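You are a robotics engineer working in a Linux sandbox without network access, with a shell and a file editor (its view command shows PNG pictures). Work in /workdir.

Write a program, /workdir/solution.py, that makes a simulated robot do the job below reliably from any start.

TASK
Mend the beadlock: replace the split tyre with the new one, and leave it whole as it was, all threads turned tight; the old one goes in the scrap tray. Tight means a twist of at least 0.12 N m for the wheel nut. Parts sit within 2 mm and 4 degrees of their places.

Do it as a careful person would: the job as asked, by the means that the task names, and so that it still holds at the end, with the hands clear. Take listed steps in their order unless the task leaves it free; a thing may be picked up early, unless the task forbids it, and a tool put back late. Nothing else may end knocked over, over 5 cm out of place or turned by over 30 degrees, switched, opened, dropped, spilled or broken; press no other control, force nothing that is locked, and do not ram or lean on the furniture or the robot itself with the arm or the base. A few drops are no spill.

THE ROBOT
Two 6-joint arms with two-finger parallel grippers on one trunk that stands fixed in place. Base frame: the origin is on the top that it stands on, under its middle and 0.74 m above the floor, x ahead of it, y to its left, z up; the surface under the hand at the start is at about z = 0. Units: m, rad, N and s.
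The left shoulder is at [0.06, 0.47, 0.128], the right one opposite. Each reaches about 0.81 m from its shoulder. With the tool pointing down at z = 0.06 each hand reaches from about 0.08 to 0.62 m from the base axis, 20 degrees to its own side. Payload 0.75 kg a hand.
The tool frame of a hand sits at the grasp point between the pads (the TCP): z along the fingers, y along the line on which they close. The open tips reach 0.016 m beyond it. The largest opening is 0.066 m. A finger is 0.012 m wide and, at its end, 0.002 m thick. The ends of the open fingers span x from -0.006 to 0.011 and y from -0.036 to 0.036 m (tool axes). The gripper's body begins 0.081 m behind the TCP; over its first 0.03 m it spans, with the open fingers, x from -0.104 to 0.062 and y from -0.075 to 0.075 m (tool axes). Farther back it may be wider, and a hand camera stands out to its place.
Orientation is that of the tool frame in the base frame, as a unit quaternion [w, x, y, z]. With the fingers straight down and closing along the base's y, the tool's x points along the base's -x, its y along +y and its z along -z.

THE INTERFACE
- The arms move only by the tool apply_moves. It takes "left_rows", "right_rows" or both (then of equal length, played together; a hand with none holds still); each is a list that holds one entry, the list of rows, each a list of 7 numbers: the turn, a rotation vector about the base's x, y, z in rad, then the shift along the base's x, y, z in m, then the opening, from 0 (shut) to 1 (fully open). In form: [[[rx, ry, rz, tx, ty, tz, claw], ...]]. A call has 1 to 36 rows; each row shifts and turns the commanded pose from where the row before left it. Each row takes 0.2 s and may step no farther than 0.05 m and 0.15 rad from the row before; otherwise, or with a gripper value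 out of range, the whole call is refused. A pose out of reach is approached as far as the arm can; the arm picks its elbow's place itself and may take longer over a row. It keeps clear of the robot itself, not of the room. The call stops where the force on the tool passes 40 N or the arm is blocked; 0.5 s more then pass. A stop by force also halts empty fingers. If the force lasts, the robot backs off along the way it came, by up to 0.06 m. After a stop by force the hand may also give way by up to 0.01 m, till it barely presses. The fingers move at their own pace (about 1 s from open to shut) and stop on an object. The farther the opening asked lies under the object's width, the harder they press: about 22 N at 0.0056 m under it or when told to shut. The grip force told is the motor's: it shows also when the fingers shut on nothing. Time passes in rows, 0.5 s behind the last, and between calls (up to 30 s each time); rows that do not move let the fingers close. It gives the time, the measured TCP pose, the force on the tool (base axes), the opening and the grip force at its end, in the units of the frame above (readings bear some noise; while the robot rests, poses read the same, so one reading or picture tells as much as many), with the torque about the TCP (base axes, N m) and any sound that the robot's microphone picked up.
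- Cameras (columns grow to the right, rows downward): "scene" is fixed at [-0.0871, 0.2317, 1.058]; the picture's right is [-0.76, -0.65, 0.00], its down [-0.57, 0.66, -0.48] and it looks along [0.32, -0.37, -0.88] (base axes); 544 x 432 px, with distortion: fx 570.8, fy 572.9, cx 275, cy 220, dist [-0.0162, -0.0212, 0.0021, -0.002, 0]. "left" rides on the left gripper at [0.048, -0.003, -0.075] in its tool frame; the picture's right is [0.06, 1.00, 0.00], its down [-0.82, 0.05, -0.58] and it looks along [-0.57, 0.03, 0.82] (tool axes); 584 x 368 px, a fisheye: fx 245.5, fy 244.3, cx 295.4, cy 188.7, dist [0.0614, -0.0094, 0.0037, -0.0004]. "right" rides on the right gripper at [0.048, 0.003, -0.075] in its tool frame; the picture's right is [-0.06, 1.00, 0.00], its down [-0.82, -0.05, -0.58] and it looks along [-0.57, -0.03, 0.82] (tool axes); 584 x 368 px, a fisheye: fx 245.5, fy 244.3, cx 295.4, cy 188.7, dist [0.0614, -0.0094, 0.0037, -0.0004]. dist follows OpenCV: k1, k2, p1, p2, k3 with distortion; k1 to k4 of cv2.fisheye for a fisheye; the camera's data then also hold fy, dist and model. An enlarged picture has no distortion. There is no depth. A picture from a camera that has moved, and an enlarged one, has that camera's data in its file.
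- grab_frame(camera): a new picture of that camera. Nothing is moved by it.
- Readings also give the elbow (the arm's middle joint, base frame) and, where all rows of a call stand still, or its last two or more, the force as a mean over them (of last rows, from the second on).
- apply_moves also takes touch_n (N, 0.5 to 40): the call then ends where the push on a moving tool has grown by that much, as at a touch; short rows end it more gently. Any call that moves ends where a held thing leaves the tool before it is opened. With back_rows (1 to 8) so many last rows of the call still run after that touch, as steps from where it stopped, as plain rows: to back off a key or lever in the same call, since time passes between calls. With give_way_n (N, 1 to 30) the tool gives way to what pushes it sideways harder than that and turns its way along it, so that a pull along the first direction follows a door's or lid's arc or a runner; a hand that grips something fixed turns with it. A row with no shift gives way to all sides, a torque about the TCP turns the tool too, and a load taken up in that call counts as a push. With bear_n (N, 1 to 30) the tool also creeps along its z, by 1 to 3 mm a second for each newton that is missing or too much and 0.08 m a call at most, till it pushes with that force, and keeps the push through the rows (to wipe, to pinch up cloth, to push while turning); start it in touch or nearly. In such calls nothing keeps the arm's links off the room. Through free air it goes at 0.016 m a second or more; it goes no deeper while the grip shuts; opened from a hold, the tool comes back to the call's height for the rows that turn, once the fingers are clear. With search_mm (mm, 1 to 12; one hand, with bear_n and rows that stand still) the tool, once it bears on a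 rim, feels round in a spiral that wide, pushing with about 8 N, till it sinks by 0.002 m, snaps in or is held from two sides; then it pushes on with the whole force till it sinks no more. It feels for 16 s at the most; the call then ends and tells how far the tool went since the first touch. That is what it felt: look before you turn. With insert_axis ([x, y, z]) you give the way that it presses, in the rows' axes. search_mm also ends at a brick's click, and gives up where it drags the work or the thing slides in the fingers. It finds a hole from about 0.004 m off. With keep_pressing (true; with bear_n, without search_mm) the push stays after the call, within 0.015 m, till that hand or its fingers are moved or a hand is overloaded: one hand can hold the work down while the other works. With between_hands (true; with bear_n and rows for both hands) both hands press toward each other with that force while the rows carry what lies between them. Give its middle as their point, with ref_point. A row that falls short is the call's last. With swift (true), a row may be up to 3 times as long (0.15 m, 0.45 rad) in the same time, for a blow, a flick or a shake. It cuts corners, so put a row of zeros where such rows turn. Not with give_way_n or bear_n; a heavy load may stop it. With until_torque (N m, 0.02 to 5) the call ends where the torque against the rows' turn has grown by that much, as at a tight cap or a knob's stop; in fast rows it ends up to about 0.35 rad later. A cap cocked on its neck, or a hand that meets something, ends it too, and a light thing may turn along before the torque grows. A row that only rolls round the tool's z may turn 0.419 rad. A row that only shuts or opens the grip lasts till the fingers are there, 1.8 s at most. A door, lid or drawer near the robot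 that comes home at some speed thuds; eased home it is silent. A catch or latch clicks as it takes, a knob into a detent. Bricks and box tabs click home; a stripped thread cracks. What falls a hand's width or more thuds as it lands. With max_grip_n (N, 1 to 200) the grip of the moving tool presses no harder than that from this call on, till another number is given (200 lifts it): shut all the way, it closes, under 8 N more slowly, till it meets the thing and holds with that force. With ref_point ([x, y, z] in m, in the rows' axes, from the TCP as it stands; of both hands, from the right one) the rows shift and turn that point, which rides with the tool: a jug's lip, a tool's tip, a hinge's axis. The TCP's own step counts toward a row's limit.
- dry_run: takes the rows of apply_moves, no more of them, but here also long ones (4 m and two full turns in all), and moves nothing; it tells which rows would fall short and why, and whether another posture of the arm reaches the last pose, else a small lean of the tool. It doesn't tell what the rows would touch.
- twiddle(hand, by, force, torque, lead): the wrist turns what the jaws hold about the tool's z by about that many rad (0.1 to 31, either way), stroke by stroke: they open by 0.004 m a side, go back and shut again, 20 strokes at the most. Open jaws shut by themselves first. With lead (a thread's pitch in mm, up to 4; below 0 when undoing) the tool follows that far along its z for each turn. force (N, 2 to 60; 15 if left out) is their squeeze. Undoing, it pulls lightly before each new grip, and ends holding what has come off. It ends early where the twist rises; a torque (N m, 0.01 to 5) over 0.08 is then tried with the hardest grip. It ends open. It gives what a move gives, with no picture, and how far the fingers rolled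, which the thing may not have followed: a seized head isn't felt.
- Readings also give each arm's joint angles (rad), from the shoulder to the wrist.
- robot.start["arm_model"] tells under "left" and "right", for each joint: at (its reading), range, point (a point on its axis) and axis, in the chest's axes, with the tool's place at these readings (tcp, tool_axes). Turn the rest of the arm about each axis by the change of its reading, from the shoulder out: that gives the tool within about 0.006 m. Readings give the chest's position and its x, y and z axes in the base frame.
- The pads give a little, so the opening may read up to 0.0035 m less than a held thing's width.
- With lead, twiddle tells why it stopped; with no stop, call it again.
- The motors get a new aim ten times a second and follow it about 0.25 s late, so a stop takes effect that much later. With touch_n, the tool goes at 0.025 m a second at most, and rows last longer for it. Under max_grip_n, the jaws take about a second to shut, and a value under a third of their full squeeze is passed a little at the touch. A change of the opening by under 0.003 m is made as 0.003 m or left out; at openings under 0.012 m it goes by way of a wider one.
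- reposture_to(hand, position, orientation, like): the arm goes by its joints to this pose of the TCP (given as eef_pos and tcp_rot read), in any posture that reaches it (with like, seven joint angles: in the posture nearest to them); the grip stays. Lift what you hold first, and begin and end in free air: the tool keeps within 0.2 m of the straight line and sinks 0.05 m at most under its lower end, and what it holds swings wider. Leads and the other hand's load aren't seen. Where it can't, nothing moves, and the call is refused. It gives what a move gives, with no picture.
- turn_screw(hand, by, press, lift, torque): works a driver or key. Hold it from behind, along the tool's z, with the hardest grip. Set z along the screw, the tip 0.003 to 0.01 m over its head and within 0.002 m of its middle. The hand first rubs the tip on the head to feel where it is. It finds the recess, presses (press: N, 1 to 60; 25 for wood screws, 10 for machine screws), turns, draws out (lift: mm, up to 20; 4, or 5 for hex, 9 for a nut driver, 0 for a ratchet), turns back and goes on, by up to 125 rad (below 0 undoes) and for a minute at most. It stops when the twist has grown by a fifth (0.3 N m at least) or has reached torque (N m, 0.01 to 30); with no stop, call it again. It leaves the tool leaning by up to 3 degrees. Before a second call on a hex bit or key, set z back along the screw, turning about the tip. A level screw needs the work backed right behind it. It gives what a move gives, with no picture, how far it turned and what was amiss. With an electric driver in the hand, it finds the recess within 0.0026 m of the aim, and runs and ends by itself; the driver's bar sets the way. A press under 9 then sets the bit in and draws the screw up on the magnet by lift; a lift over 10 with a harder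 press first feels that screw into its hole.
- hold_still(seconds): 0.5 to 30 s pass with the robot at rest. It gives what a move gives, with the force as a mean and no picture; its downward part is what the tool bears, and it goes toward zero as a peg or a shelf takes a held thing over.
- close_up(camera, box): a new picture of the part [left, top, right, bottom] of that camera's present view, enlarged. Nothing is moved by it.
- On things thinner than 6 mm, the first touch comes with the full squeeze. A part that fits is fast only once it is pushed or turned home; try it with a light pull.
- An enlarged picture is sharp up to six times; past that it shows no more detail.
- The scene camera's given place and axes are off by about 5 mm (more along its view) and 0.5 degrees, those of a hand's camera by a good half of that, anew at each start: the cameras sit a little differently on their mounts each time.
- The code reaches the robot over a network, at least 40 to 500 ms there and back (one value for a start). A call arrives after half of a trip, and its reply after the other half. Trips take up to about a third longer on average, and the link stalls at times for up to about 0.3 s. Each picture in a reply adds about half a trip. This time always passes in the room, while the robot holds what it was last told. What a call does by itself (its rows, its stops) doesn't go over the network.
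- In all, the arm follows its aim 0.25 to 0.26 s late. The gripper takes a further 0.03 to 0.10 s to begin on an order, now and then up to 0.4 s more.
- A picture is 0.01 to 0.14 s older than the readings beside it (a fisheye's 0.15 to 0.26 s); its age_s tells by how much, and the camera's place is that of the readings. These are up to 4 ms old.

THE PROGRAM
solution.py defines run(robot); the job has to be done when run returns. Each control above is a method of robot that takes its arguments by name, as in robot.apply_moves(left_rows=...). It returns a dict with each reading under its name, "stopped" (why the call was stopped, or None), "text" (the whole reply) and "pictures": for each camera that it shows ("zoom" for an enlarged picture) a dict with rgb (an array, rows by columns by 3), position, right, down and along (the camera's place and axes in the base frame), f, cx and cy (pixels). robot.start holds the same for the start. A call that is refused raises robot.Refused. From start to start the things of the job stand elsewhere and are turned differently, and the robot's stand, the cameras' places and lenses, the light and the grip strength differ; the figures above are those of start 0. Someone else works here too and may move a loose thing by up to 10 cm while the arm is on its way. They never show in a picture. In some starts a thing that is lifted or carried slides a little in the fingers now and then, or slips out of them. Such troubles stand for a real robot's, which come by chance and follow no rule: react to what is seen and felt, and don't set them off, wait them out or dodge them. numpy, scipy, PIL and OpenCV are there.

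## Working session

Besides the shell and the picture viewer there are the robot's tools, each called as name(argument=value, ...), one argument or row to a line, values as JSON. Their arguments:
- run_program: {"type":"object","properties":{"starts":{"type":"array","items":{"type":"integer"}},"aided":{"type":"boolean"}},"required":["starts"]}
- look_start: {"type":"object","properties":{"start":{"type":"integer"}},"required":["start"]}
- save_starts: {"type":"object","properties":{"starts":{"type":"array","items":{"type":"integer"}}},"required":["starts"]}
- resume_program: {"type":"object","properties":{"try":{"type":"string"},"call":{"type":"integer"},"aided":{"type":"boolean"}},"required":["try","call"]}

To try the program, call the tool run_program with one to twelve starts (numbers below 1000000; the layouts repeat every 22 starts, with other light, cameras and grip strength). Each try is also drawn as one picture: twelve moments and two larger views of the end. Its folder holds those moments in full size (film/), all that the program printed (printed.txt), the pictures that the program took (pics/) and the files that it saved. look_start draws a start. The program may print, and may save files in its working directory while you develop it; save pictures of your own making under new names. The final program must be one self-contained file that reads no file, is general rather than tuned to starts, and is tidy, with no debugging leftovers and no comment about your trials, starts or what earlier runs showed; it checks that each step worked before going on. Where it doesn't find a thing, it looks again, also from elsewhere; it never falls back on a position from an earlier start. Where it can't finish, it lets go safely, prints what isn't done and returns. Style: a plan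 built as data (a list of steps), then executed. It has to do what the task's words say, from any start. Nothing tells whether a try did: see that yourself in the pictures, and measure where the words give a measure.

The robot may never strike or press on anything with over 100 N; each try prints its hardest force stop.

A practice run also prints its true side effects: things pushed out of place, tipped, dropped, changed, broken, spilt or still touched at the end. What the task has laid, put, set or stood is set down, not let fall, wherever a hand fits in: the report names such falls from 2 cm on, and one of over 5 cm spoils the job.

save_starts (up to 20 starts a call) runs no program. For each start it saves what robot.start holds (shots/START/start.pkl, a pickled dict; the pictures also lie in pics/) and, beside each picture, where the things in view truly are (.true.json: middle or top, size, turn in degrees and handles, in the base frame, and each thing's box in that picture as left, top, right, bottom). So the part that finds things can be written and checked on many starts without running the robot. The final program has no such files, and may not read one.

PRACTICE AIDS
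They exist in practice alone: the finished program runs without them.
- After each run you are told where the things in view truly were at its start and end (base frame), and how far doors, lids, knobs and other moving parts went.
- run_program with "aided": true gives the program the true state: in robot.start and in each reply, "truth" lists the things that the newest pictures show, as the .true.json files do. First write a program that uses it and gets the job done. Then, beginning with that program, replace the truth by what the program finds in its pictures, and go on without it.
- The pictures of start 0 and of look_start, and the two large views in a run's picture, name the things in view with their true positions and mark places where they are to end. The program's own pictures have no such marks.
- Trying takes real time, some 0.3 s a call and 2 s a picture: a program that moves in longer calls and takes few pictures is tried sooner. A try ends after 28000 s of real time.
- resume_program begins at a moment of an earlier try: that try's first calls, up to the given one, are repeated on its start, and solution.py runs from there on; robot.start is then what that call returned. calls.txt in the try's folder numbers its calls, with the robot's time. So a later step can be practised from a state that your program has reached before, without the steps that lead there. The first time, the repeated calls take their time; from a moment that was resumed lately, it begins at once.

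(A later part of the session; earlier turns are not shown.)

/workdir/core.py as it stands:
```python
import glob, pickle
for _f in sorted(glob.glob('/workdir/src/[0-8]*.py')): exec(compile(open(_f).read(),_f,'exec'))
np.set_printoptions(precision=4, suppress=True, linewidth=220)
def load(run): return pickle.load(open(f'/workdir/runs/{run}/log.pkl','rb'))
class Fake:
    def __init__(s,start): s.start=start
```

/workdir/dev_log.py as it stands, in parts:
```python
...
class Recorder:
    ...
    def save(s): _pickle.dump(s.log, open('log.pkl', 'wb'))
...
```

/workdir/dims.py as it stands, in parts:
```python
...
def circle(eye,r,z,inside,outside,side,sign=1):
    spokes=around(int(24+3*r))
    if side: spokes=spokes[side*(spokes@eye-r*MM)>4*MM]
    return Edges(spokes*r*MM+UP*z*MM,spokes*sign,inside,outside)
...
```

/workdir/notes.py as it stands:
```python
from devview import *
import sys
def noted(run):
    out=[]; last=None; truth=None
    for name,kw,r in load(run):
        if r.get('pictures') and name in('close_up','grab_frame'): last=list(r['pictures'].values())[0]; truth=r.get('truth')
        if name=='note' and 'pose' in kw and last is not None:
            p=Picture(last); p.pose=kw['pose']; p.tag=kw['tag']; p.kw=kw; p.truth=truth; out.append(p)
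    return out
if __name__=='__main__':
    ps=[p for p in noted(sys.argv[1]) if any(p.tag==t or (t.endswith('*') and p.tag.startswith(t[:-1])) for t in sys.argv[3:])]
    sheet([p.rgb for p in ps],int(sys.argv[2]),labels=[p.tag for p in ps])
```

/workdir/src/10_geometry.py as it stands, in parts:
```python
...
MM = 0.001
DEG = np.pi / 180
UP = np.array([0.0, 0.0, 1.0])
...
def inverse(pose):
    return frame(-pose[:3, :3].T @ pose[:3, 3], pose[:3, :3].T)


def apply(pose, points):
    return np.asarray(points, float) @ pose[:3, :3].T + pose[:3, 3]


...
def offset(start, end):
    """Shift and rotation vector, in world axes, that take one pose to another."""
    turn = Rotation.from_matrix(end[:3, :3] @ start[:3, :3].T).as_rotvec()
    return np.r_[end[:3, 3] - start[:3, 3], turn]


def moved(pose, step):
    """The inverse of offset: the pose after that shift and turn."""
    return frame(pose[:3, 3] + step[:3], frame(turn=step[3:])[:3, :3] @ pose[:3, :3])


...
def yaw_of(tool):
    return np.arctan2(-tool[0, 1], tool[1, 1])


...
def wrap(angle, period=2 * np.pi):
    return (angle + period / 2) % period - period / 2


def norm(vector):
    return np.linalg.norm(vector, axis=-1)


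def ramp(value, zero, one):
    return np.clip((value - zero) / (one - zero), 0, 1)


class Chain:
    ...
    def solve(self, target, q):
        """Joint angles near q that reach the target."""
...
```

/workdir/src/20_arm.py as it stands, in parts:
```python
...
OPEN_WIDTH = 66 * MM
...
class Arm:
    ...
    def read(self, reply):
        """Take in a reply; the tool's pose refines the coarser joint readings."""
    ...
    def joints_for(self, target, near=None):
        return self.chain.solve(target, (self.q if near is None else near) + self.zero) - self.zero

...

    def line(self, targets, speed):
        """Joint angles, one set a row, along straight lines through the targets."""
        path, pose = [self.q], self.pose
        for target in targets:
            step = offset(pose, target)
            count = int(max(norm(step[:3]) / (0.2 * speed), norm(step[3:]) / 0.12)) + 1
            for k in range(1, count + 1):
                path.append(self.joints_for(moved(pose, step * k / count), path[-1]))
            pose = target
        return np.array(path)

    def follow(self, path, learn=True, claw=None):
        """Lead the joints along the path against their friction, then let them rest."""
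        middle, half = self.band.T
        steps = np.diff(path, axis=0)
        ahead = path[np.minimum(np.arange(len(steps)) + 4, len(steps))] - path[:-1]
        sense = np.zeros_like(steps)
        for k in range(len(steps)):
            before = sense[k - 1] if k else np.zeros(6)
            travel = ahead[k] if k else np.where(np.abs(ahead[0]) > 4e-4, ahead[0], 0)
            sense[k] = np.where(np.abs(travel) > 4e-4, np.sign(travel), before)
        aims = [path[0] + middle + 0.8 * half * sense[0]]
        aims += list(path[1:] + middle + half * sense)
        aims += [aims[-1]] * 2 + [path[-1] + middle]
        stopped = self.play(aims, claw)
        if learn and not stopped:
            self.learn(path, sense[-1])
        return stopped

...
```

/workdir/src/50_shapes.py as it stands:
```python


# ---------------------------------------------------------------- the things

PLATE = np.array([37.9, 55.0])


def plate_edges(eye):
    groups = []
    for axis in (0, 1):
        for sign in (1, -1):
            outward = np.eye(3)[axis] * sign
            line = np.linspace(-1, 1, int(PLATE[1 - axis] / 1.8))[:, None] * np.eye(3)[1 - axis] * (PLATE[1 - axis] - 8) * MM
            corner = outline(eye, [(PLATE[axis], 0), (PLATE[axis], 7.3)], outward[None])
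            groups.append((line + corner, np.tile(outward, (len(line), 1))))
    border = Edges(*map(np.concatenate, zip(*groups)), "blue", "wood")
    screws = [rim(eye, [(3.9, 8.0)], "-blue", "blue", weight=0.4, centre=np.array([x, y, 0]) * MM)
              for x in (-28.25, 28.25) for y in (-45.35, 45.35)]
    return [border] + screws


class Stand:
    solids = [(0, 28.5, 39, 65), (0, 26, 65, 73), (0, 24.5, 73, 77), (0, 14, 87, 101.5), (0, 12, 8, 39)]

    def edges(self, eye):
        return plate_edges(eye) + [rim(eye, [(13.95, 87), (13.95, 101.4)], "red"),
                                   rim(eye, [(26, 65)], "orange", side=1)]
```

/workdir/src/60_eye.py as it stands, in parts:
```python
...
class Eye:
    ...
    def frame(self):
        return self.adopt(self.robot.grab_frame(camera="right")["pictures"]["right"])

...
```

View /workdir/tmp/a.png

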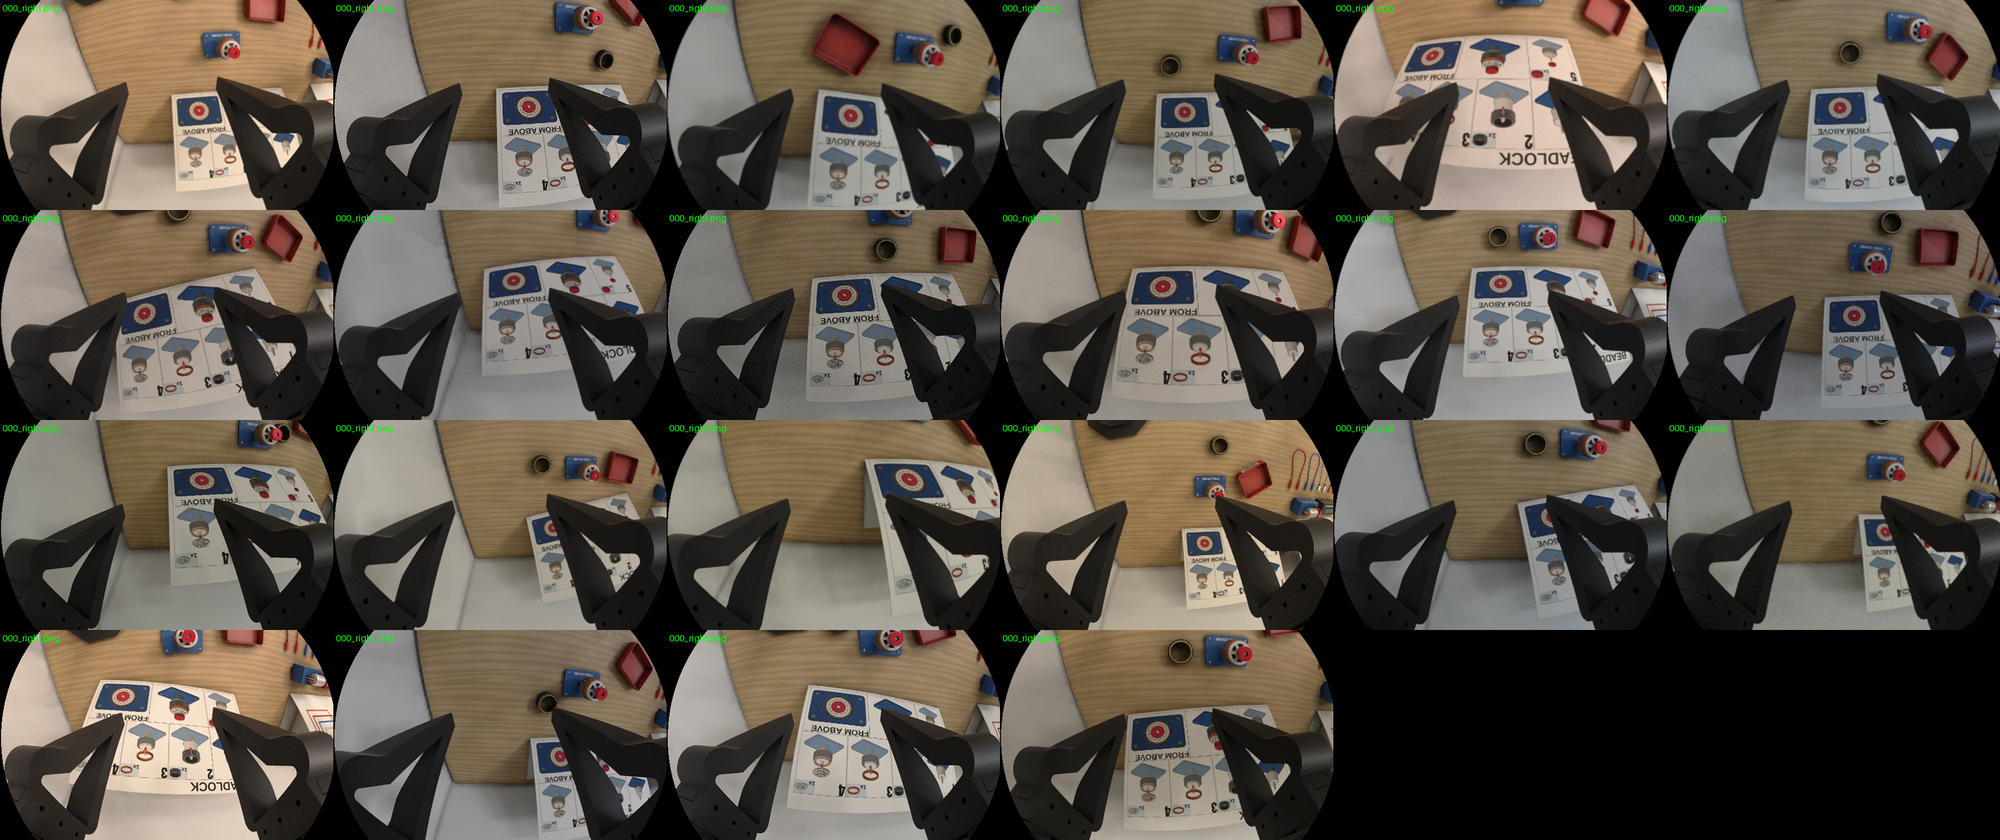

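```bash
cd /workdir && cp -r src src_old && python3 - <<'EOF'
import re
s=open('src/20_arm.py').read()
a=s.index("    def line(self"); b=s.index("    def follow(self")
s=s[:a]+'''    def line(self, targets, speed):
        """Joint angles, one set a row, along straight lines through the targets.

        The last joint goes the way round that stays within its range.
        """
        path = [self.q]
        for target in targets:
            q = path[-1]
            pose = self.chain.pose(q + self.zero)
            turn = pose[:3, :3].T @ target[:3, :3]
            roll = np.arctan2(turn[1, 0] - turn[0, 1], turn[0, 0] + turn[1, 1])
            step = offset(pose, target @ frame(turn=(0, 0, -roll)))
            ends = q[5], np.clip(wrap(self.joints_for(moved(pose, step), q)[5] + roll), -3.0, 3.0)
            count = int(max(norm(step[:3]) / (0.2 * speed), norm(step[3:]) / 0.12, np.ptp(ends) / 0.13)) + 1
            for share in np.linspace(0, 1, count + 1)[1:]:
                q = self.joints_for(moved(pose, step * share), q)
                path.append(np.r_[q[:5], np.interp(share, (0, 1), ends)])
        return np.array(path)

'''+s[b:]
open('src/20_arm.py','w').write(s)
EOF
cat > src/25_hand.py <<'EOF'


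# ---------------------------------------------------------------- the hand's shape

def half_spaces(rows):
    """Rows (a, b, c, d) that mean a x + b y + c z <= d, in mm, scaled to distances in m."""
    rows = np.array(rows, float)
    return rows / norm(rows[:, :3])[:, None] * (1, 1, 1, MM)


def finger(width, side):
    """One finger as a wedge in the tool's frame."""
    half = width / 2 / MM
    return half_spaces([(0, -side, 0, -half), (0, side, 0.49, half + 10.4), (1, 0, 0.19, 11.7),
                        (-1, 0, 0.37, 6.9), (0, 0, 1, 16), (0, 0, -1, 81)])


def behind(planes, points, eye, margin):
    """Which points a convex body hides from the eye."""
    here = planes[:, 3] + margin - points @ planes[:, :3].T
    there = planes[:, 3] + margin - planes[:, :3] @ eye
    share = here / (here - there + 1e-12)
    enter = np.where(here < 0, np.where(there > 0, share, 2), 0).max(axis=1)
    leave = np.where((there < 0) & (here >= 0), share, 1).min(axis=1)
    return enter < leave


def clearance(tool, width, obstacles):
    """How far the fingers and the gripper's body stay from a cloud of points."""
    points = apply(inverse(tool), obstacles)
    jaws = np.r_[finger(width, 1)[1:], finger(width, -1)[1:2]]
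    body = half_spaces([(1, 0, 0, 64), (-1, 0, 0, 104), (0, 1, 0, 75), (0, -1, 0, 75), (0, 0, 1, -81)])
    camera = half_spaces([(1, 0, 0, 72), (-1, 0, 0, -25), (0, 1, 0, 25), (0, -1, 0, 25), (0, 0, 1, -63)])
    return min((points @ planes[:, :3].T - planes[:, 3]).max(axis=1).min() for planes in (jaws, body, camera))
EOF
cat > src/30_camera.py <<'EOF'


# ---------------------------------------------------------------- pictures

class Picture:
    """A picture of the hand camera: its lens, the camera's `pose`, and the hand that it was taken with."""

    def __init__(self, data):
        self.rgb = data["rgb"]
        self.focal = np.array([data["f"], data.get("fy", data["f"])])
        self.centre = np.array([data["cx"], data["cy"]])
        self.fisheye = np.array(data["dist"], float) if data.get("model") == "fisheye" else None
        axes = np.array([data["right"], data["down"], data["along"]]).T
        self.pose = frame(data["position"], Rotation.from_matrix(axes).as_matrix())
        self.smooth = cv2.GaussianBlur(self.rgb.astype(np.float32), (0, 0), 0.8)
        self.cast = np.zeros(3)
        self.joints, self.tool, self.width = None, None, OPEN_WIDTH

    def project(self, points):
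        """Pixels of world points; points that the lens can't see land far outside."""
        x, y, z = np.moveaxis(apply(inverse(self.pose), points), -1, 0)
        radius = np.hypot(x, y) + 1e-12
        angle = np.arctan2(radius, z)
        if self.fisheye is None:
            scale = 1 / np.maximum(z, 1e-6)
        else:
            scale = angle * np.polyval([*self.fisheye[::-1], 1], angle ** 2) / radius
        pixels = np.stack([x * scale, y * scale], -1) * self.focal + self.centre
        return np.where((angle < 1.05)[..., None], pixels, -9e3)

    def shows(self, pixels, margin=1):
        height, width = self.rgb.shape[:2]
        return ((pixels >= margin) & (pixels <= (width - 1 - margin, height - 1 - margin))).all(axis=-1)

    def in_sight(self, points, bodies=(), margin=0.7 * MM):
        """Which points lie in the picture, hidden neither by a finger nor by one of the (thing, pose) bodies."""
        seen = self.shows(self.project(points), 4)
        for thing, pose in bodies:
            seen &= ~thing.hides(pose, points, self.pose[:3, 3], 2 * margin)
        if self.tool is not None:
            local, eye = (apply(inverse(self.tool), p) for p in (points, self.pose[:3, 3]))
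            for side in (1, -1):
                seen &= ~behind(finger(self.width, side), local, eye, margin)
        return seen

    def sample(self, pixels):
        """Colours at a grid (rows by columns by 2) of pixels."""
        return cv2.remap(self.smooth, pixels.astype(np.float32), None, cv2.INTER_LINEAR,
                         borderMode=cv2.BORDER_REPLICATE)

    def tones(self, colours):
        """Redness, blueness and lightness, on log scales on which the wooden top is zero."""
        red, green, blue = np.moveaxis(np.log(colours + 4.0), -1, 0)
        tones = np.stack([red - green, blue - green, np.log(colours.mean(axis=-1) + 4.0)], -1)
        return np.moveaxis(tones - self.cast, -1, 0)


MATERIALS = {
    "blue": lambda r, b, l: ramp(b - r, 0.7, 0.95) * ramp(-r, 0.25, 0.4),
    "wood": lambda r, b, l: ramp(abs(b - r), 0.34, 0.2) * ramp(abs(r), 0.25, 0.15) * ramp(l, -1.2, -0.9),
    "red": lambda r, b, l: ramp(r, 0.45, 0.75) * ramp(b, -0.15, 0.1),
    "orange": lambda r, b, l: ramp(r, 0.15, 0.3) * ramp(b, -0.15, -0.4),
    "yellow": lambda r, b, l: ramp(b, -0.15, -0.35) * ramp(r, 0.2, 0.1),
    "white": lambda r, b, l: ramp(b - r, 0.2, 0.3) * ramp(b - r, 0.85, 0.7) * ramp(l, -0.5, -0.1),
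    "grey": lambda r, b, l: ramp(b - r, 0.12, 0.24) * ramp(b - r, 0.85, 0.7) * ramp(l, -1.2, -0.9),
    "black": lambda r, b, l: ramp(l, -0.45, -0.75) * ramp(abs(b - r - 0.4), 0.55, 0.4),
    "any": lambda r, b, l: np.ones_like(r),
}


def likeness(materials, tones):
    """How much the tones look like one of the materials, or with '-' in front like none of them."""
    value = np.max([MATERIALS[name](*tones) for name in materials.lstrip("-").split()], axis=0)
    return 1 - value if materials.startswith("-") else value
EOF
cat > src/40_edges.py <<'EOF'


# ---------------------------------------------------------------- fitting shapes to edges

class Edges:
    """Points on edges of a body, with their outward directions and the materials on both sides."""

    def __init__(self, points, outward, inside, outside=None, weight=1.0, along=None):
        self.points, self.outward = np.broadcast_arrays(np.array(points, float), outward)
        self.along = np.cross(UP, self.outward) if along is None else np.broadcast_to(along, self.points.shape)
        self.inside, self.outside, self.weight = inside, outside or "-" + inside, weight


def around(count):
    angles = (np.arange(count) + 0.5) * 2 * np.pi / count
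    return np.stack([np.cos(angles), np.sin(angles), np.zeros(count)], axis=1)


def outline(eye, corners, spokes, sense=1):
    """Of a profile's (radius, height) corners, the one that the eye sees farthest out (or in) along each spoke."""
    radius, height = np.array(corners, float).T * MM
    slope = (radius[None] - (spokes @ eye)[:, None]) / np.maximum(eye[2] - height, 1e-3)[None]
    best = (sense * slope).argmax(axis=1)
    return spokes * radius[best, None] + UP * height[best, None]


def rim(eye, corners, inside, outside=None, weight=1.0, sense=1, centre=(0, 0, 0)):
    """The outline of a turned shape or, with sense -1, of a bore."""
    spokes = around(int(14 + 2.4 * corners[0][0]))
    return Edges(outline(eye - centre, corners, spokes, sense) + centre, spokes * sense, inside, outside, weight)


def border(eye, halves, heights, inside, outside):
    """The four sides of a box's outline, without its rounded corners."""
    sides = []
    for axis in (0, 1):
        line = np.outer(np.arange(8 - halves[1 - axis], halves[1 - axis] - 7, 3.0), np.eye(3)[1 - axis]) * MM
        for outward in (np.eye(3)[axis], -np.eye(3)[axis]):
            corner = outline(eye, [(halves[axis] + grow, z) for grow, z in heights], outward[None])
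            sides.append(Edges(line + corner, outward, inside, outside))
    return sides


def find_edges(picture, edges, keep, pose, reach):
    """Search across the kept edge points, `reach` pixels either way: the points matched, their pixels and normals."""
    points = apply(pose, edges.points[keep])
    pixels = picture.project(points)
    along, outward = (picture.project(points + 1e-4 * way[keep] @ pose[:3, :3].T) - pixels
                      for way in (edges.along, edges.outward))
    normals = along[:, ::-1] * (1, -1) / (norm(along)[:, None] + 1e-12)
    normals *= np.sign((outward * normals).sum(axis=1))[:, None]

    gap = 3
    steps = np.arange(-reach - gap, reach + gap + 1.0)
    grid = pixels[:, None] + steps[None, :, None] * normals[:, None]
    colours = picture.sample(grid)
    tones, valid = picture.tones(colours), picture.shows(grid)
    inner, outer = slice(0, -2 * gap), slice(2 * gap, None)
    sides = (likeness(edges.inside, tones) * valid)[:, inner] * (likeness(edges.outside, tones) * valid)[:, outer]
    change = colours[:, outer] - colours[:, inner]
    slope = ((colours[:, gap + 1:1 - gap] - colours[:, gap - 1:-1 - gap]) * change).sum(axis=-1) / (norm(change) + 1e-6)
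    peak = np.zeros_like(slope, bool)
    peak[:, 1:-1] = (slope[:, 1:-1] >= slope[:, :-2]) & (slope[:, 1:-1] > slope[:, 2:])
    quality = sides * peak * ramp(slope, 3, 12)
    best = (quality * slope.clip(0) ** 0.5 * np.exp(-0.7 * (steps[gap:-gap] / reach) ** 2)).argmax(axis=1)
    rows = np.flatnonzero(quality[np.arange(len(best)), best] > 0.3)
    best = best[rows]
    before, top, after = (slope[rows, best + k] for k in (-1, 0, 1))
    place = steps[best + gap] + 0.5 * (before - after) / (before - 2 * top + after - 1e-9)
    return edges.points[keep][rows], pixels[rows] + place[:, None] * normals[rows], normals[rows]


class Fit:
    """A fitted pose, how many edge points agree with it, and their share of those in sight."""

    def __init__(self, pose, count=0, share=0.0):
        self.pose, self.count, self.share = pose, count, share

    def __bool__(self):
        return self.count >= 20 and self.share >= 0.45


def fit_shape(picture, thing, guess, doubt, reach, bodies=(), start=None):
    """Fit a thing's pose to its edges, searching `reach` metres round them at first.

    `doubt` is the guess's spread in shift (mm) and turn (degrees), in the guess's own axes.
    """
    pose = guess if start is None else start
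    axes = np.kron(np.eye(2), guess[:3, :3])
    prior = axes @ np.diag(1 / (np.array(doubt) * np.repeat([MM, DEG], 3)) ** 2) @ axes.T
    widest = max(6.0, reach * picture.focal[0] / norm(pose[:3, 3] - picture.pose[:3, 3]))
    for span in np.geomspace(widest, 3, int(np.log(widest / 3) / 0.45) + 2).round().astype(int):
        eye, found, looked = apply(inverse(pose), picture.pose[:3, 3]), [], 0
        for edges in thing.edges(eye):
            points = apply(pose, edges.points)
            keep = picture.in_sight(points, bodies) & ~thing.hides(pose, points, picture.pose[:3, 3], -0.5 * MM)
            if keep.any() and (edges.weight == 1 or span < 12):
                matches = find_edges(picture, edges, keep, pose, span)
                found.append((*matches, np.full(len(matches[0]), edges.weight)))
                looked += keep.sum() * edges.weight
        if sum(len(group[0]) for group in found) < 10:
            return Fit(pose)
        points, pixels, normals, weights = map(np.concatenate, zip(*found))

        def misses(at):
            return ((picture.project(apply(at, points)) - pixels) * normals).sum(axis=1)

        for width in np.geomspace(span, max(0.8, span / 8), 5):
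            miss = misses(pose)
            slopes = np.stack([misses(moved(pose, step)) - miss for step in np.eye(6) * 1e-5], axis=1) / 1e-5
            weighted = slopes.T * weights / (1 + (miss / width) ** 2) ** 2 / max(1.0, 0.3 * span) ** 2
            pose = moved(pose, -np.linalg.solve(weighted @ slopes + prior, weighted @ miss + prior @ offset(guess, pose)))
    agree = np.abs(misses(pose)) < 1.5
    return Fit(pose, int(agree.sum()), weights[agree].sum() / looked)
EOF
cat > src/50_things.py <<'EOF'


# ---------------------------------------------------------------- the things (sizes in mm)

class Thing:
    """A thing's bulk as tubes (inner and outer radius, foot, top), and its look from above."""

    def __init__(self, name, tubes, colour=None, size=None, level=None):
        self.name, self.tubes, self.colour = name, np.array(tubes, float).reshape(-1, 4) * MM, colour
        self.radius, self.height = self.tubes[:, [1, 3]].max(axis=0, initial=0)
        self.size = np.array(size) * MM if size else np.full(2, 2 * self.radius)
        self.level = level * MM if level else self.height

    def hides(self, pose, points, eye, margin):
        """Which points the thing hides from the eye."""
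        points, eye = apply(inverse(pose), points), apply(inverse(pose), eye)
        ray = eye - points
        rise = np.where(np.abs(ray[:, 2]) > 1e-9, ray[:, 2], 1e-9)
        nearest = -(points[:, :2] * ray[:, :2]).sum(axis=1) / ((ray[:, :2] ** 2).sum(axis=1) + 1e-12)
        covered = np.zeros(len(points), bool)
        for inner, outer, foot, top in self.tubes:
            ends = np.clip((np.array([[foot + 0.3 * MM], [top - 0.3 * MM]]) - points[:, 2]) / rise, 0, 1)
            enter, leave = ends.min(axis=0), ends.max(axis=0)
            radii = [norm(points[:, :2] + ray[:, :2] * t[:, None]) for t in (enter, leave, nearest.clip(enter, leave))]
            covered |= (leave > enter) & (radii[2] < outer + margin) & (np.maximum(*radii[:2]) > inner - margin)
        return covered

    def cloud(self):
        """Points on the thing's outside."""
        return np.concatenate([around(24) * outer + UP * z for _, outer, foot, top in self.tubes
                               for z in np.linspace(foot, top, int((top - foot) / 0.012) + 2)])


class Part(Thing):
    """A part of the wheel.

    On the stand its foot lies at `seat`, and it starts onto the drum or stud at `entry`. The
    fingertips take it `tips` over its foot, opened to `opening`; it then reads `width`.
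    """

    def __init__(self, name, tubes, colour, rims, seat, entry, tips, width, opening, level=None):
        super().__init__(name, tubes, colour, level=level)
        self.rims = rims
        self.seat, self.entry, self.tips, self.width, self.opening = np.array([seat, entry, tips, width, opening]) * MM

    def edges(self, eye):
        return [rim(eye, *spec) for spec in self.rims]


NUT = Part("wheel nut", [(4.3, 9, 0, 4), (4.3, 14, 4, 14.5)], "red",
           [([(14.05, 4), (14.05, 14.1)], "red"), ([(4.36, 14.5)], "red", "any", 0.5, -1)],
           seat=87, entry=98.7, tips=2, width=26.7, opening=44)
FACE = Part("wheel face", [(18.6, 24.4, 0, 4), (4.5, 10, 0, 14)], "white",
            [([(24.3, 0), (24.45, 4)], "white"), ([(9.95, 14)], "white grey", "any", 0.3),
             ([(4.45, 14)], "white grey", "any", 0.3, -1)],
            seat=73, entry=98.7, tips=6, width=18.6, opening=36, level=4)
RING = Part("bead ring", [(21.9, 26, 0.7, 8)], "orange",
            [([(26.05, 0.7), (26.05, 7.3)], "orange"), ([(21.85, 1.2), (21.85, 6.8)], "orange", None, 1, -1)],
            seat=65, entry=70.5, tips=1.8, width=50.5, opening=66)
NEW_TYRE = Part("new tyre", [(22.3, 28.5, 0, 26)], "black yellow",
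                [([(24.8, 26)], "yellow"), ([(23.55, 26)], "yellow", None, 1, -1)],
                seat=39, entry=70.5, tips=12, width=56.1, opening=66)
OLD_TYRE = Part("split tyre", [(22.3, 28.3, 0, 26)], "grey",
                [([(28.3, 2.2), (28.3, 23.8)], "grey", "-grey"), ([(22.3, 25.2)], "grey", "any", 0.5, -1)],
                seat=39, entry=70.5, tips=12, width=56.1, opening=66)


class Stand(Thing):
    """The tyre stand, known by its blue plate; `whole` adds the edges of the wheel as it is found."""

    def __init__(self, whole=False):
        wheel = [(0, 28.3, 41, 63), (0, 26, 65, 73), (0, 24.4, 73, 77), (0, 14, 91, 101.5)]
        super().__init__("tyre stand", [(0, 12, 8, 36), (0, 25, 36, 39), (0, 21, 39, 70.5), (0, 4, 70.5, 98.7)]
                         + wheel * whole, "blue", (76, 110), 7.3)
        self.whole = whole

    def edges(self, eye):
        groups = border(eye, (37.9, 55), [(0, 0), (0, 7.3)], "blue", "wood")
        groups += [rim(eye, [(3.9, 8)], "-blue", "blue", 0.4, centre=np.array([x, y, 0]) * MM)
                   for x in (-28.25, 28.25) for y in (-45.35, 45.35)]
        if self.whole:
            groups += [rim(eye, [(r, z + part.seat / MM) for r, z in part.rims[0][0]], part.colour)
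                       for part in (RING, FACE, NUT)]
        return groups

    def cloud(self):
        corners = [(x, y, 0.008) for x in (-0.038, 0, 0.038) for y in np.linspace(-0.055, 0.055, 7)]
        return np.r_[super().cloud(), corners]


class Tray(Thing):
    FLOOR = 4 * MM

    def __init__(self):
        super().__init__("scrap tray", [], "red", (100, 120), 30)
        self.radius, self.height = 78 * MM, 30 * MM

    def edges(self, eye):
        return border(eye, (50, 60), [(-3, 1), (0, 29)], "red", "wood")

    def cloud(self):
        along = np.linspace(-1, 1, 13)
        return np.array([(*(self.size / 2 * p), self.height) for t in along for s in (-1, 1) for p in ((t, s), (s, t))])


class Fingers(Thing):
    """The outline of the open fingers' ends, in the tool's frame."""
    LINES = [((8.96, 3.25, 14.55), (13.34, 15.03, -9.45), (1, 0, 0)),
             ((7.5, -0.1, 16), (0, -0.1, 16), (0, -1, 0)),
             ((-1.42, 0.08, 14.55), (-10.34, 2.62, -9.45), (-1, 0, 0))]

    def __init__(self, width):
        super().__init__("fingers", [])
        self.width = width

    def edges(self, eye):
        lines = [np.array(line) * MM * (1, side, 1) + np.outer((1, 1, 0), (0, side * self.width / 2, 0))
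                 for line in self.LINES for side in (1, -1)]
        return [Edges(np.linspace(start, end, 16), outward / MM, "black", along=(end - start) / norm(end - start))
                for start, end, outward in lines]


STAND, WHOLE_WHEEL, TRAY = Stand(), Stand(whole=True), Tray()
EOF
rm src/50_shapes.py
cat > devview.py <<'EOF'
from core import *
from PIL import Image
def draw(pic,thing,pose,bodies=(),im=None,scale=1):
    if im is None:
        im=np.ascontiguousarray(pic.rgb.copy())
        if scale!=1: im=cv2.resize(im,None,fx=scale,fy=scale,interpolation=cv2.INTER_CUBIC)
    eye=apply(inverse(pose),pic.pose[:3,3])
    for e in thing.edges(eye):
        P=apply(pose,e.points); keep=pic.in_sight(P,bodies)&~thing.hides(pose,P,pic.pose[:3,3],-0.5*MM)
        if not keep.any(): continue
        pts,px,n=find_edges(pic,e,keep,pose,3)
        for p,q in zip(e.points[keep],pic.project(P[keep])):
            ok=len(pts) and np.abs(pts-p).sum(1).min()<1e-9
            cv2.circle(im,tuple(np.round((q+0.5)*scale-0.5).astype(int).tolist()),2,(0,255,0) if ok else (255,0,255),-1)
    return im
def sheet(ims,cols,out='/workdir/tmp/a.png',maxw=2000,labels=None):
    w=max(i.shape[1] for i in ims); h=max(i.shape[0] for i in ims); rows=(len(ims)+cols-1)//cols
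    W=np.zeros((h*rows,w*cols,3),np.uint8)
    for k,i in enumerate(ims):
        i=np.ascontiguousarray(i.copy())
        if labels: cv2.putText(i,str(labels[k]),(4,24),cv2.FONT_HERSHEY_SIMPLEX,0.8,(0,255,255),2)
        W[(k//cols)*h:(k//cols)*h+i.shape[0],(k%cols)*w:(k%cols)*w+i.shape[1]]=i
    if W.shape[1]>maxw: W=cv2.resize(W,(maxw,int(W.shape[0]*maxw/W.shape[1])),interpolation=cv2.INTER_AREA)
    Image.fromarray(W).save(out)
EOF
cat > t3.py <<'EOF'
from notes import *
P0=Picture(load('012_start0')[0][2]['pictures']['right'])
cast=np.median(P0.tones(P0.smooth[20:120,150:330]).reshape(3,-1),axis=1); print(cast)
PARTS={'wheel nut':NUT,'spoked wheel face':FACE,'bead ring':RING,'split tyre':OLD_TYRE,'new tyre':NEW_TYRE,'nut':NUT}
ims=[];lab=[]
for run in('013_start0','014_start0'):
  for p in noted(run):
    if '_' not in p.tag: continue
    n,k=p.tag.rsplit('_',1)
    if n not in PARTS or k not in('hand','over','lift','in','grip','parked','see','down'): continue
    part=PARTS[n]; p.cast=cast; p.tool=p.kw['tool']; held=k not in('parked','see'); p.width=part.width if held else part.opening
    t=[t for t in p.truth if t['name']==('wheel nut' if n=='nut' else n) and 'centre' in t][0]
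    if held: g=frame(p.tool[:3,3]-UP*(16*MM+part.tips),(0,0,yaw_of(p.tool))); doubt=(3,1,3,1.5,6,1)
    else: g=frame(np.r_[np.array(t['centre'][:2])+[.004,-.003],t['centre'][2]-part.height/2]); doubt=(6,6,2,.3,.3,1)
    f=fit_shape(p,part,g,doubt,6*MM); rel=inverse(frame(p.tool[:3,3],(0,0,yaw_of(p.tool))))@f.pose if held else f.pose
    print('%-26s n%3d %.2f'%(p.tag,f.count,f.share),(rel[:3,3]/MM).round(1),(offset(np.eye(4),rel)[3:5]/DEG).round(1),t['centre'][2],t['tilt'])
    if p.tag not in lab and k in('over','parked','see','lift'): ims.append(draw(p,part,f.pose)); lab.append(p.tag)
sheet(ims,5,labels=lab)
EOF
python3 t3.py
```

```text
[ 0.2399 -0.3514  4.9513]
wheel nut_hand             n 52 0.92 [ -0.7   0.2 -17.6] [-0.2  0.6] 0.16 0
wheel nut_down             n 55 0.93 [ -1.5   0.2 -17.8] [-0.   2.7] 0.008 2
wheel nut_parked           n 59 0.80 [ 378.6 -279.7    0.2] [-0.   0.1] 0.008 0
wheel nut_parked           n 52 0.68 [ 378.9 -279.8   -0.2] [-0.1  0. ] 0.008 0
spoked wheel face_grip     n 72 0.90 [ -0.7   0.2 -21.7] [0.4 0.4] 0.08 0
spoked wheel face_lift     n 74 0.89 [ -0.7   0.2 -21.8] [0.5 0.2] 0.085 0
spoked wheel face_lift     n 75 0.88 [ -0.7   0.1 -21.7] [0.3 0.5] 0.09 0
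spoked wheel face_lift     n 69 0.75 [ -0.7   0.1 -21.9] [-0.   0.1] 0.1 0
spoked wheel face_lift     n 68 0.72 [ -0.7   0.2 -21.9] [0.1 0.1] 0.109 0
spoked wheel face_hand     n 82 0.96 [ -0.7   0.  -21.8] [-0.1  0.5] 0.155 0
spoked wheel face_down     n 86 0.97 [ -0.5   0.3 -22. ] [ 0.2 -0. ] 0.007 0
spoked wheel face_parked   n127 0.99 [ 300.5 -269.7   -0. ] [-0.1  0.1] 0.007 0
spoked wheel face_parked   n127 0.96 [ 300.6 -270.     0. ] [-0. -0.] 0.007 0
bead ring_grip             n 89 0.70 [ -0.4   0.2 -17.4] [0.1 0.1] 0.069 0
bead ring_lift             n 97 0.76 [ -0.3   0.1 -17.3] [-0.2 -0.2] 0.074 0
bead ring_lift             n 93 0.73 [ -0.4   0.2 -17.3] [-0.2 -0. ] 0.079 0
bead ring_lift             n103 0.80 [ -0.3   0.2 -17.4] [ 0.1 -0.1] 0.089 0
bead ring_lift             n109 0.85 [ -0.4   0.2 -17.4] [-0.1  0.1] 0.1 0
bead ring_hand             n124 0.97 [ -0.4   0.3 -17.4] [0.1 0.1] 0.157 0
bead ring_down             n127 0.99 [ -0.4   0.2 -17.4] [0.  0.2] 0.004 0
bead ring_parked           n136 0.96 [ 329.8 -360.4   -0.4] [-0.   0.1] 0.004 0
bead ring_parked           n136 0.96 [ 330.1 -360.7   -0.3] [0.  0.1] 0.004 0
split tyre_grip            n 78 0.75 [ -1.    0.2 -24.7] [-0.  -1.7] 0.053 0
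split tyre_lift            n 80 0.81 [ -1.    0.1 -25.8] [-0.3  0.9] 0.056 0
split tyre_lift            n 81 0.83 [ -0.6   0.2 -28.2] [ 0.  -0.3] 0.062 0
split tyre_lift            n 73 0.70 [ -0.6   0.2 -28.1] [-0.  -0.5] 0.071 0
split tyre_lift            n 71 0.65 [ -0.6   0.  -28.1] [-0.4 -0.4] 0.081 0
split tyre_hand            n 83 0.83 [ -0.3   0.1 -28.2] [ 0. -1.] 0.154 1
split tyre_down            n 78 0.76 [ -0.4  -0.  -28.2] [-0.4 -0.6] 0.017 1
split tyre_parked          n 66 0.59 [233.3 -18.4   4.3] [-0.1  0. ] 0.017 0
split tyre_parked          n 72 0.61 [233.7 -18.6   4.2] [-0.1  0.3] 0.017 0
new tyre_see               n143 1.00 [ 182.5 -241.1    1.4] [ 0.1 -0. ] 0.013 0
new tyre_see               n143 1.00 [ 182.7 -241.6    1.1] [ 0. -0.] 0.013 0
new tyre_see               n143 1.00 [ 182.4 -241.3    1.1] [0.1 0. ] 0.013 0
new tyre_grip              n139 0.97 [ -1.2   0.2 -26. ] [ 0.1 -0. ] 0.013 0
new tyre_hand              n141 0.99 [ -1.2   0.2 -26.1] [0.1 0. ] 0.135 0
new tyre_over              n139 0.97 [ -1.2   0.2 -26.1] [ 0.2 -0. ] 0.089 0
new tyre_in                n141 0.99 [ -1.3   0.1 -26.1] [-0.1  0.2] 0.085 0
new tyre_in                n138 0.97 [ -1.2   0.1 -26.1] [-0.  0.] 0.08 0
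new tyre_in                n138 0.97 [ -1.3   0.2 -26.1] [0.1 0.1] 0.073 0
new tyre_in                n138 0.97 [ -1.2   0.2 -26.1] [ 0.  -0.1] 0.067 0
new tyre_in                n134 0.94 [ -1.4   0.1 -26.1] [0.1 0.3] 0.062 0
new tyre_in                n128 0.90 [ -1.3   0.2 -26.1] [0.1 0.2] 0.055 0
new tyre_in                n123 0.86 [ -1.4   0.1 -26.1] [-0.1  0.3] 0.052 0
bead ring_see              n134 0.94 [ 331.  -360.3    0.1] [0.  0.1] 0.004 0
bead ring_see              n133 0.94 [ 331.1 -360.6   -0.5] [-0.   0.1] 0.004 0
bead ring_see              n138 0.97 [ 331.1 -360.3   -0.4] [-0.   0.1] 0.004 0
bead ring_grip             n127 0.99 [  0.2   0.  -18.4] [-0.3  0.1] 0.004 0
bead ring_hand             n124 0.97 [  0.3   0.  -18.4] [-0.4 -0.1] 0.135 0
bead ring_over             n101 0.79 [  0.3   0.  -18.3] [-0.4 -0.2] 0.08 0
bead ring_in               n 89 0.70 [  0.2  -0.  -18.3] [-0.6  0.2] 0.075 0
bead ring_in               n 86 0.67 [  0.1  -0.  -18.2] [-0.5  0.2] 0.069 0
bead ring_in               n 86 0.67 [  0.2   0.1 -18.2] [-0.2  0.2] 0.069 0
spoked wheel face_see      n129 0.98 [ 300.3 -270.1    0.1] [-0.   0.1] 0.007 0
spoked wheel face_see      n128 0.97 [ 300.4 -270.3   -0.2] [ 0. -0.] 0.007 0
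spoked wheel face_see      n127 0.96 [ 300.3 -270.3   -0.1] [ 0. -0.] 0.007 0
spoked wheel face_grip     n 85 0.96 [ -0.5   0.3 -21.8] [0.  0.3] 0.007 0
spoked wheel face_hand     n 77 0.89 [ -0.9  -0.  -21.6] [-0.4  1. ] 0.134 1
spoked wheel face_over     n 71 0.76 [ -0.5   0.2 -21.7] [-0.3 -0.5] 0.109 0
spoked wheel face_in       n 71 0.74 [ -0.6   0.1 -21.7] [-0.3  0.1] 0.104 0
spoked wheel face_in       n 79 0.83 [ -0.5   0.2 -21.7] [-0.2 -0.2] 0.099 0
spoked wheel face_in       n 81 0.94 [ -0.7   0.  -21.7] [-0.4  0.2] 0.094 1
spoked wheel face_in       n 73 0.88 [ -0.6   0.  -21.5] [0.1 0.4] 0.087 1
spoked wheel face_in       n 76 0.92 [ -0.7   0.1 -21.6] [0.3 0.5] 0.082 0
spoked wheel face_in       n 78 0.92 [ -0.6   0.1 -21.7] [-0.1  0.1] 0.08 0
wheel nut_see              n 68 0.95 [ 378.9 -279.9    1.2] [-0.   0.1] 0.008 0
wheel nut_see              n 52 0.68 [ 379.6 -280.1   -0. ] [-0.  0.] 0.008 0
wheel nut_see              n 57 0.76 [ 379.4 -279.8    0.1] [-0.   0.1] 0.008 0
wheel nut_grip             n 54 0.92 [ -1.8   0.2 -18.7] [-0.1  0.9] 0.008 0
wheel nut_hand             n 54 0.93 [ -1.8   0.  -18.8] [-0.7  1.1] 0.136 1
nut_over                   n 49 0.85 [ -1.8   0.2 -18.6] [-0.   0.8] 0.11 0
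```

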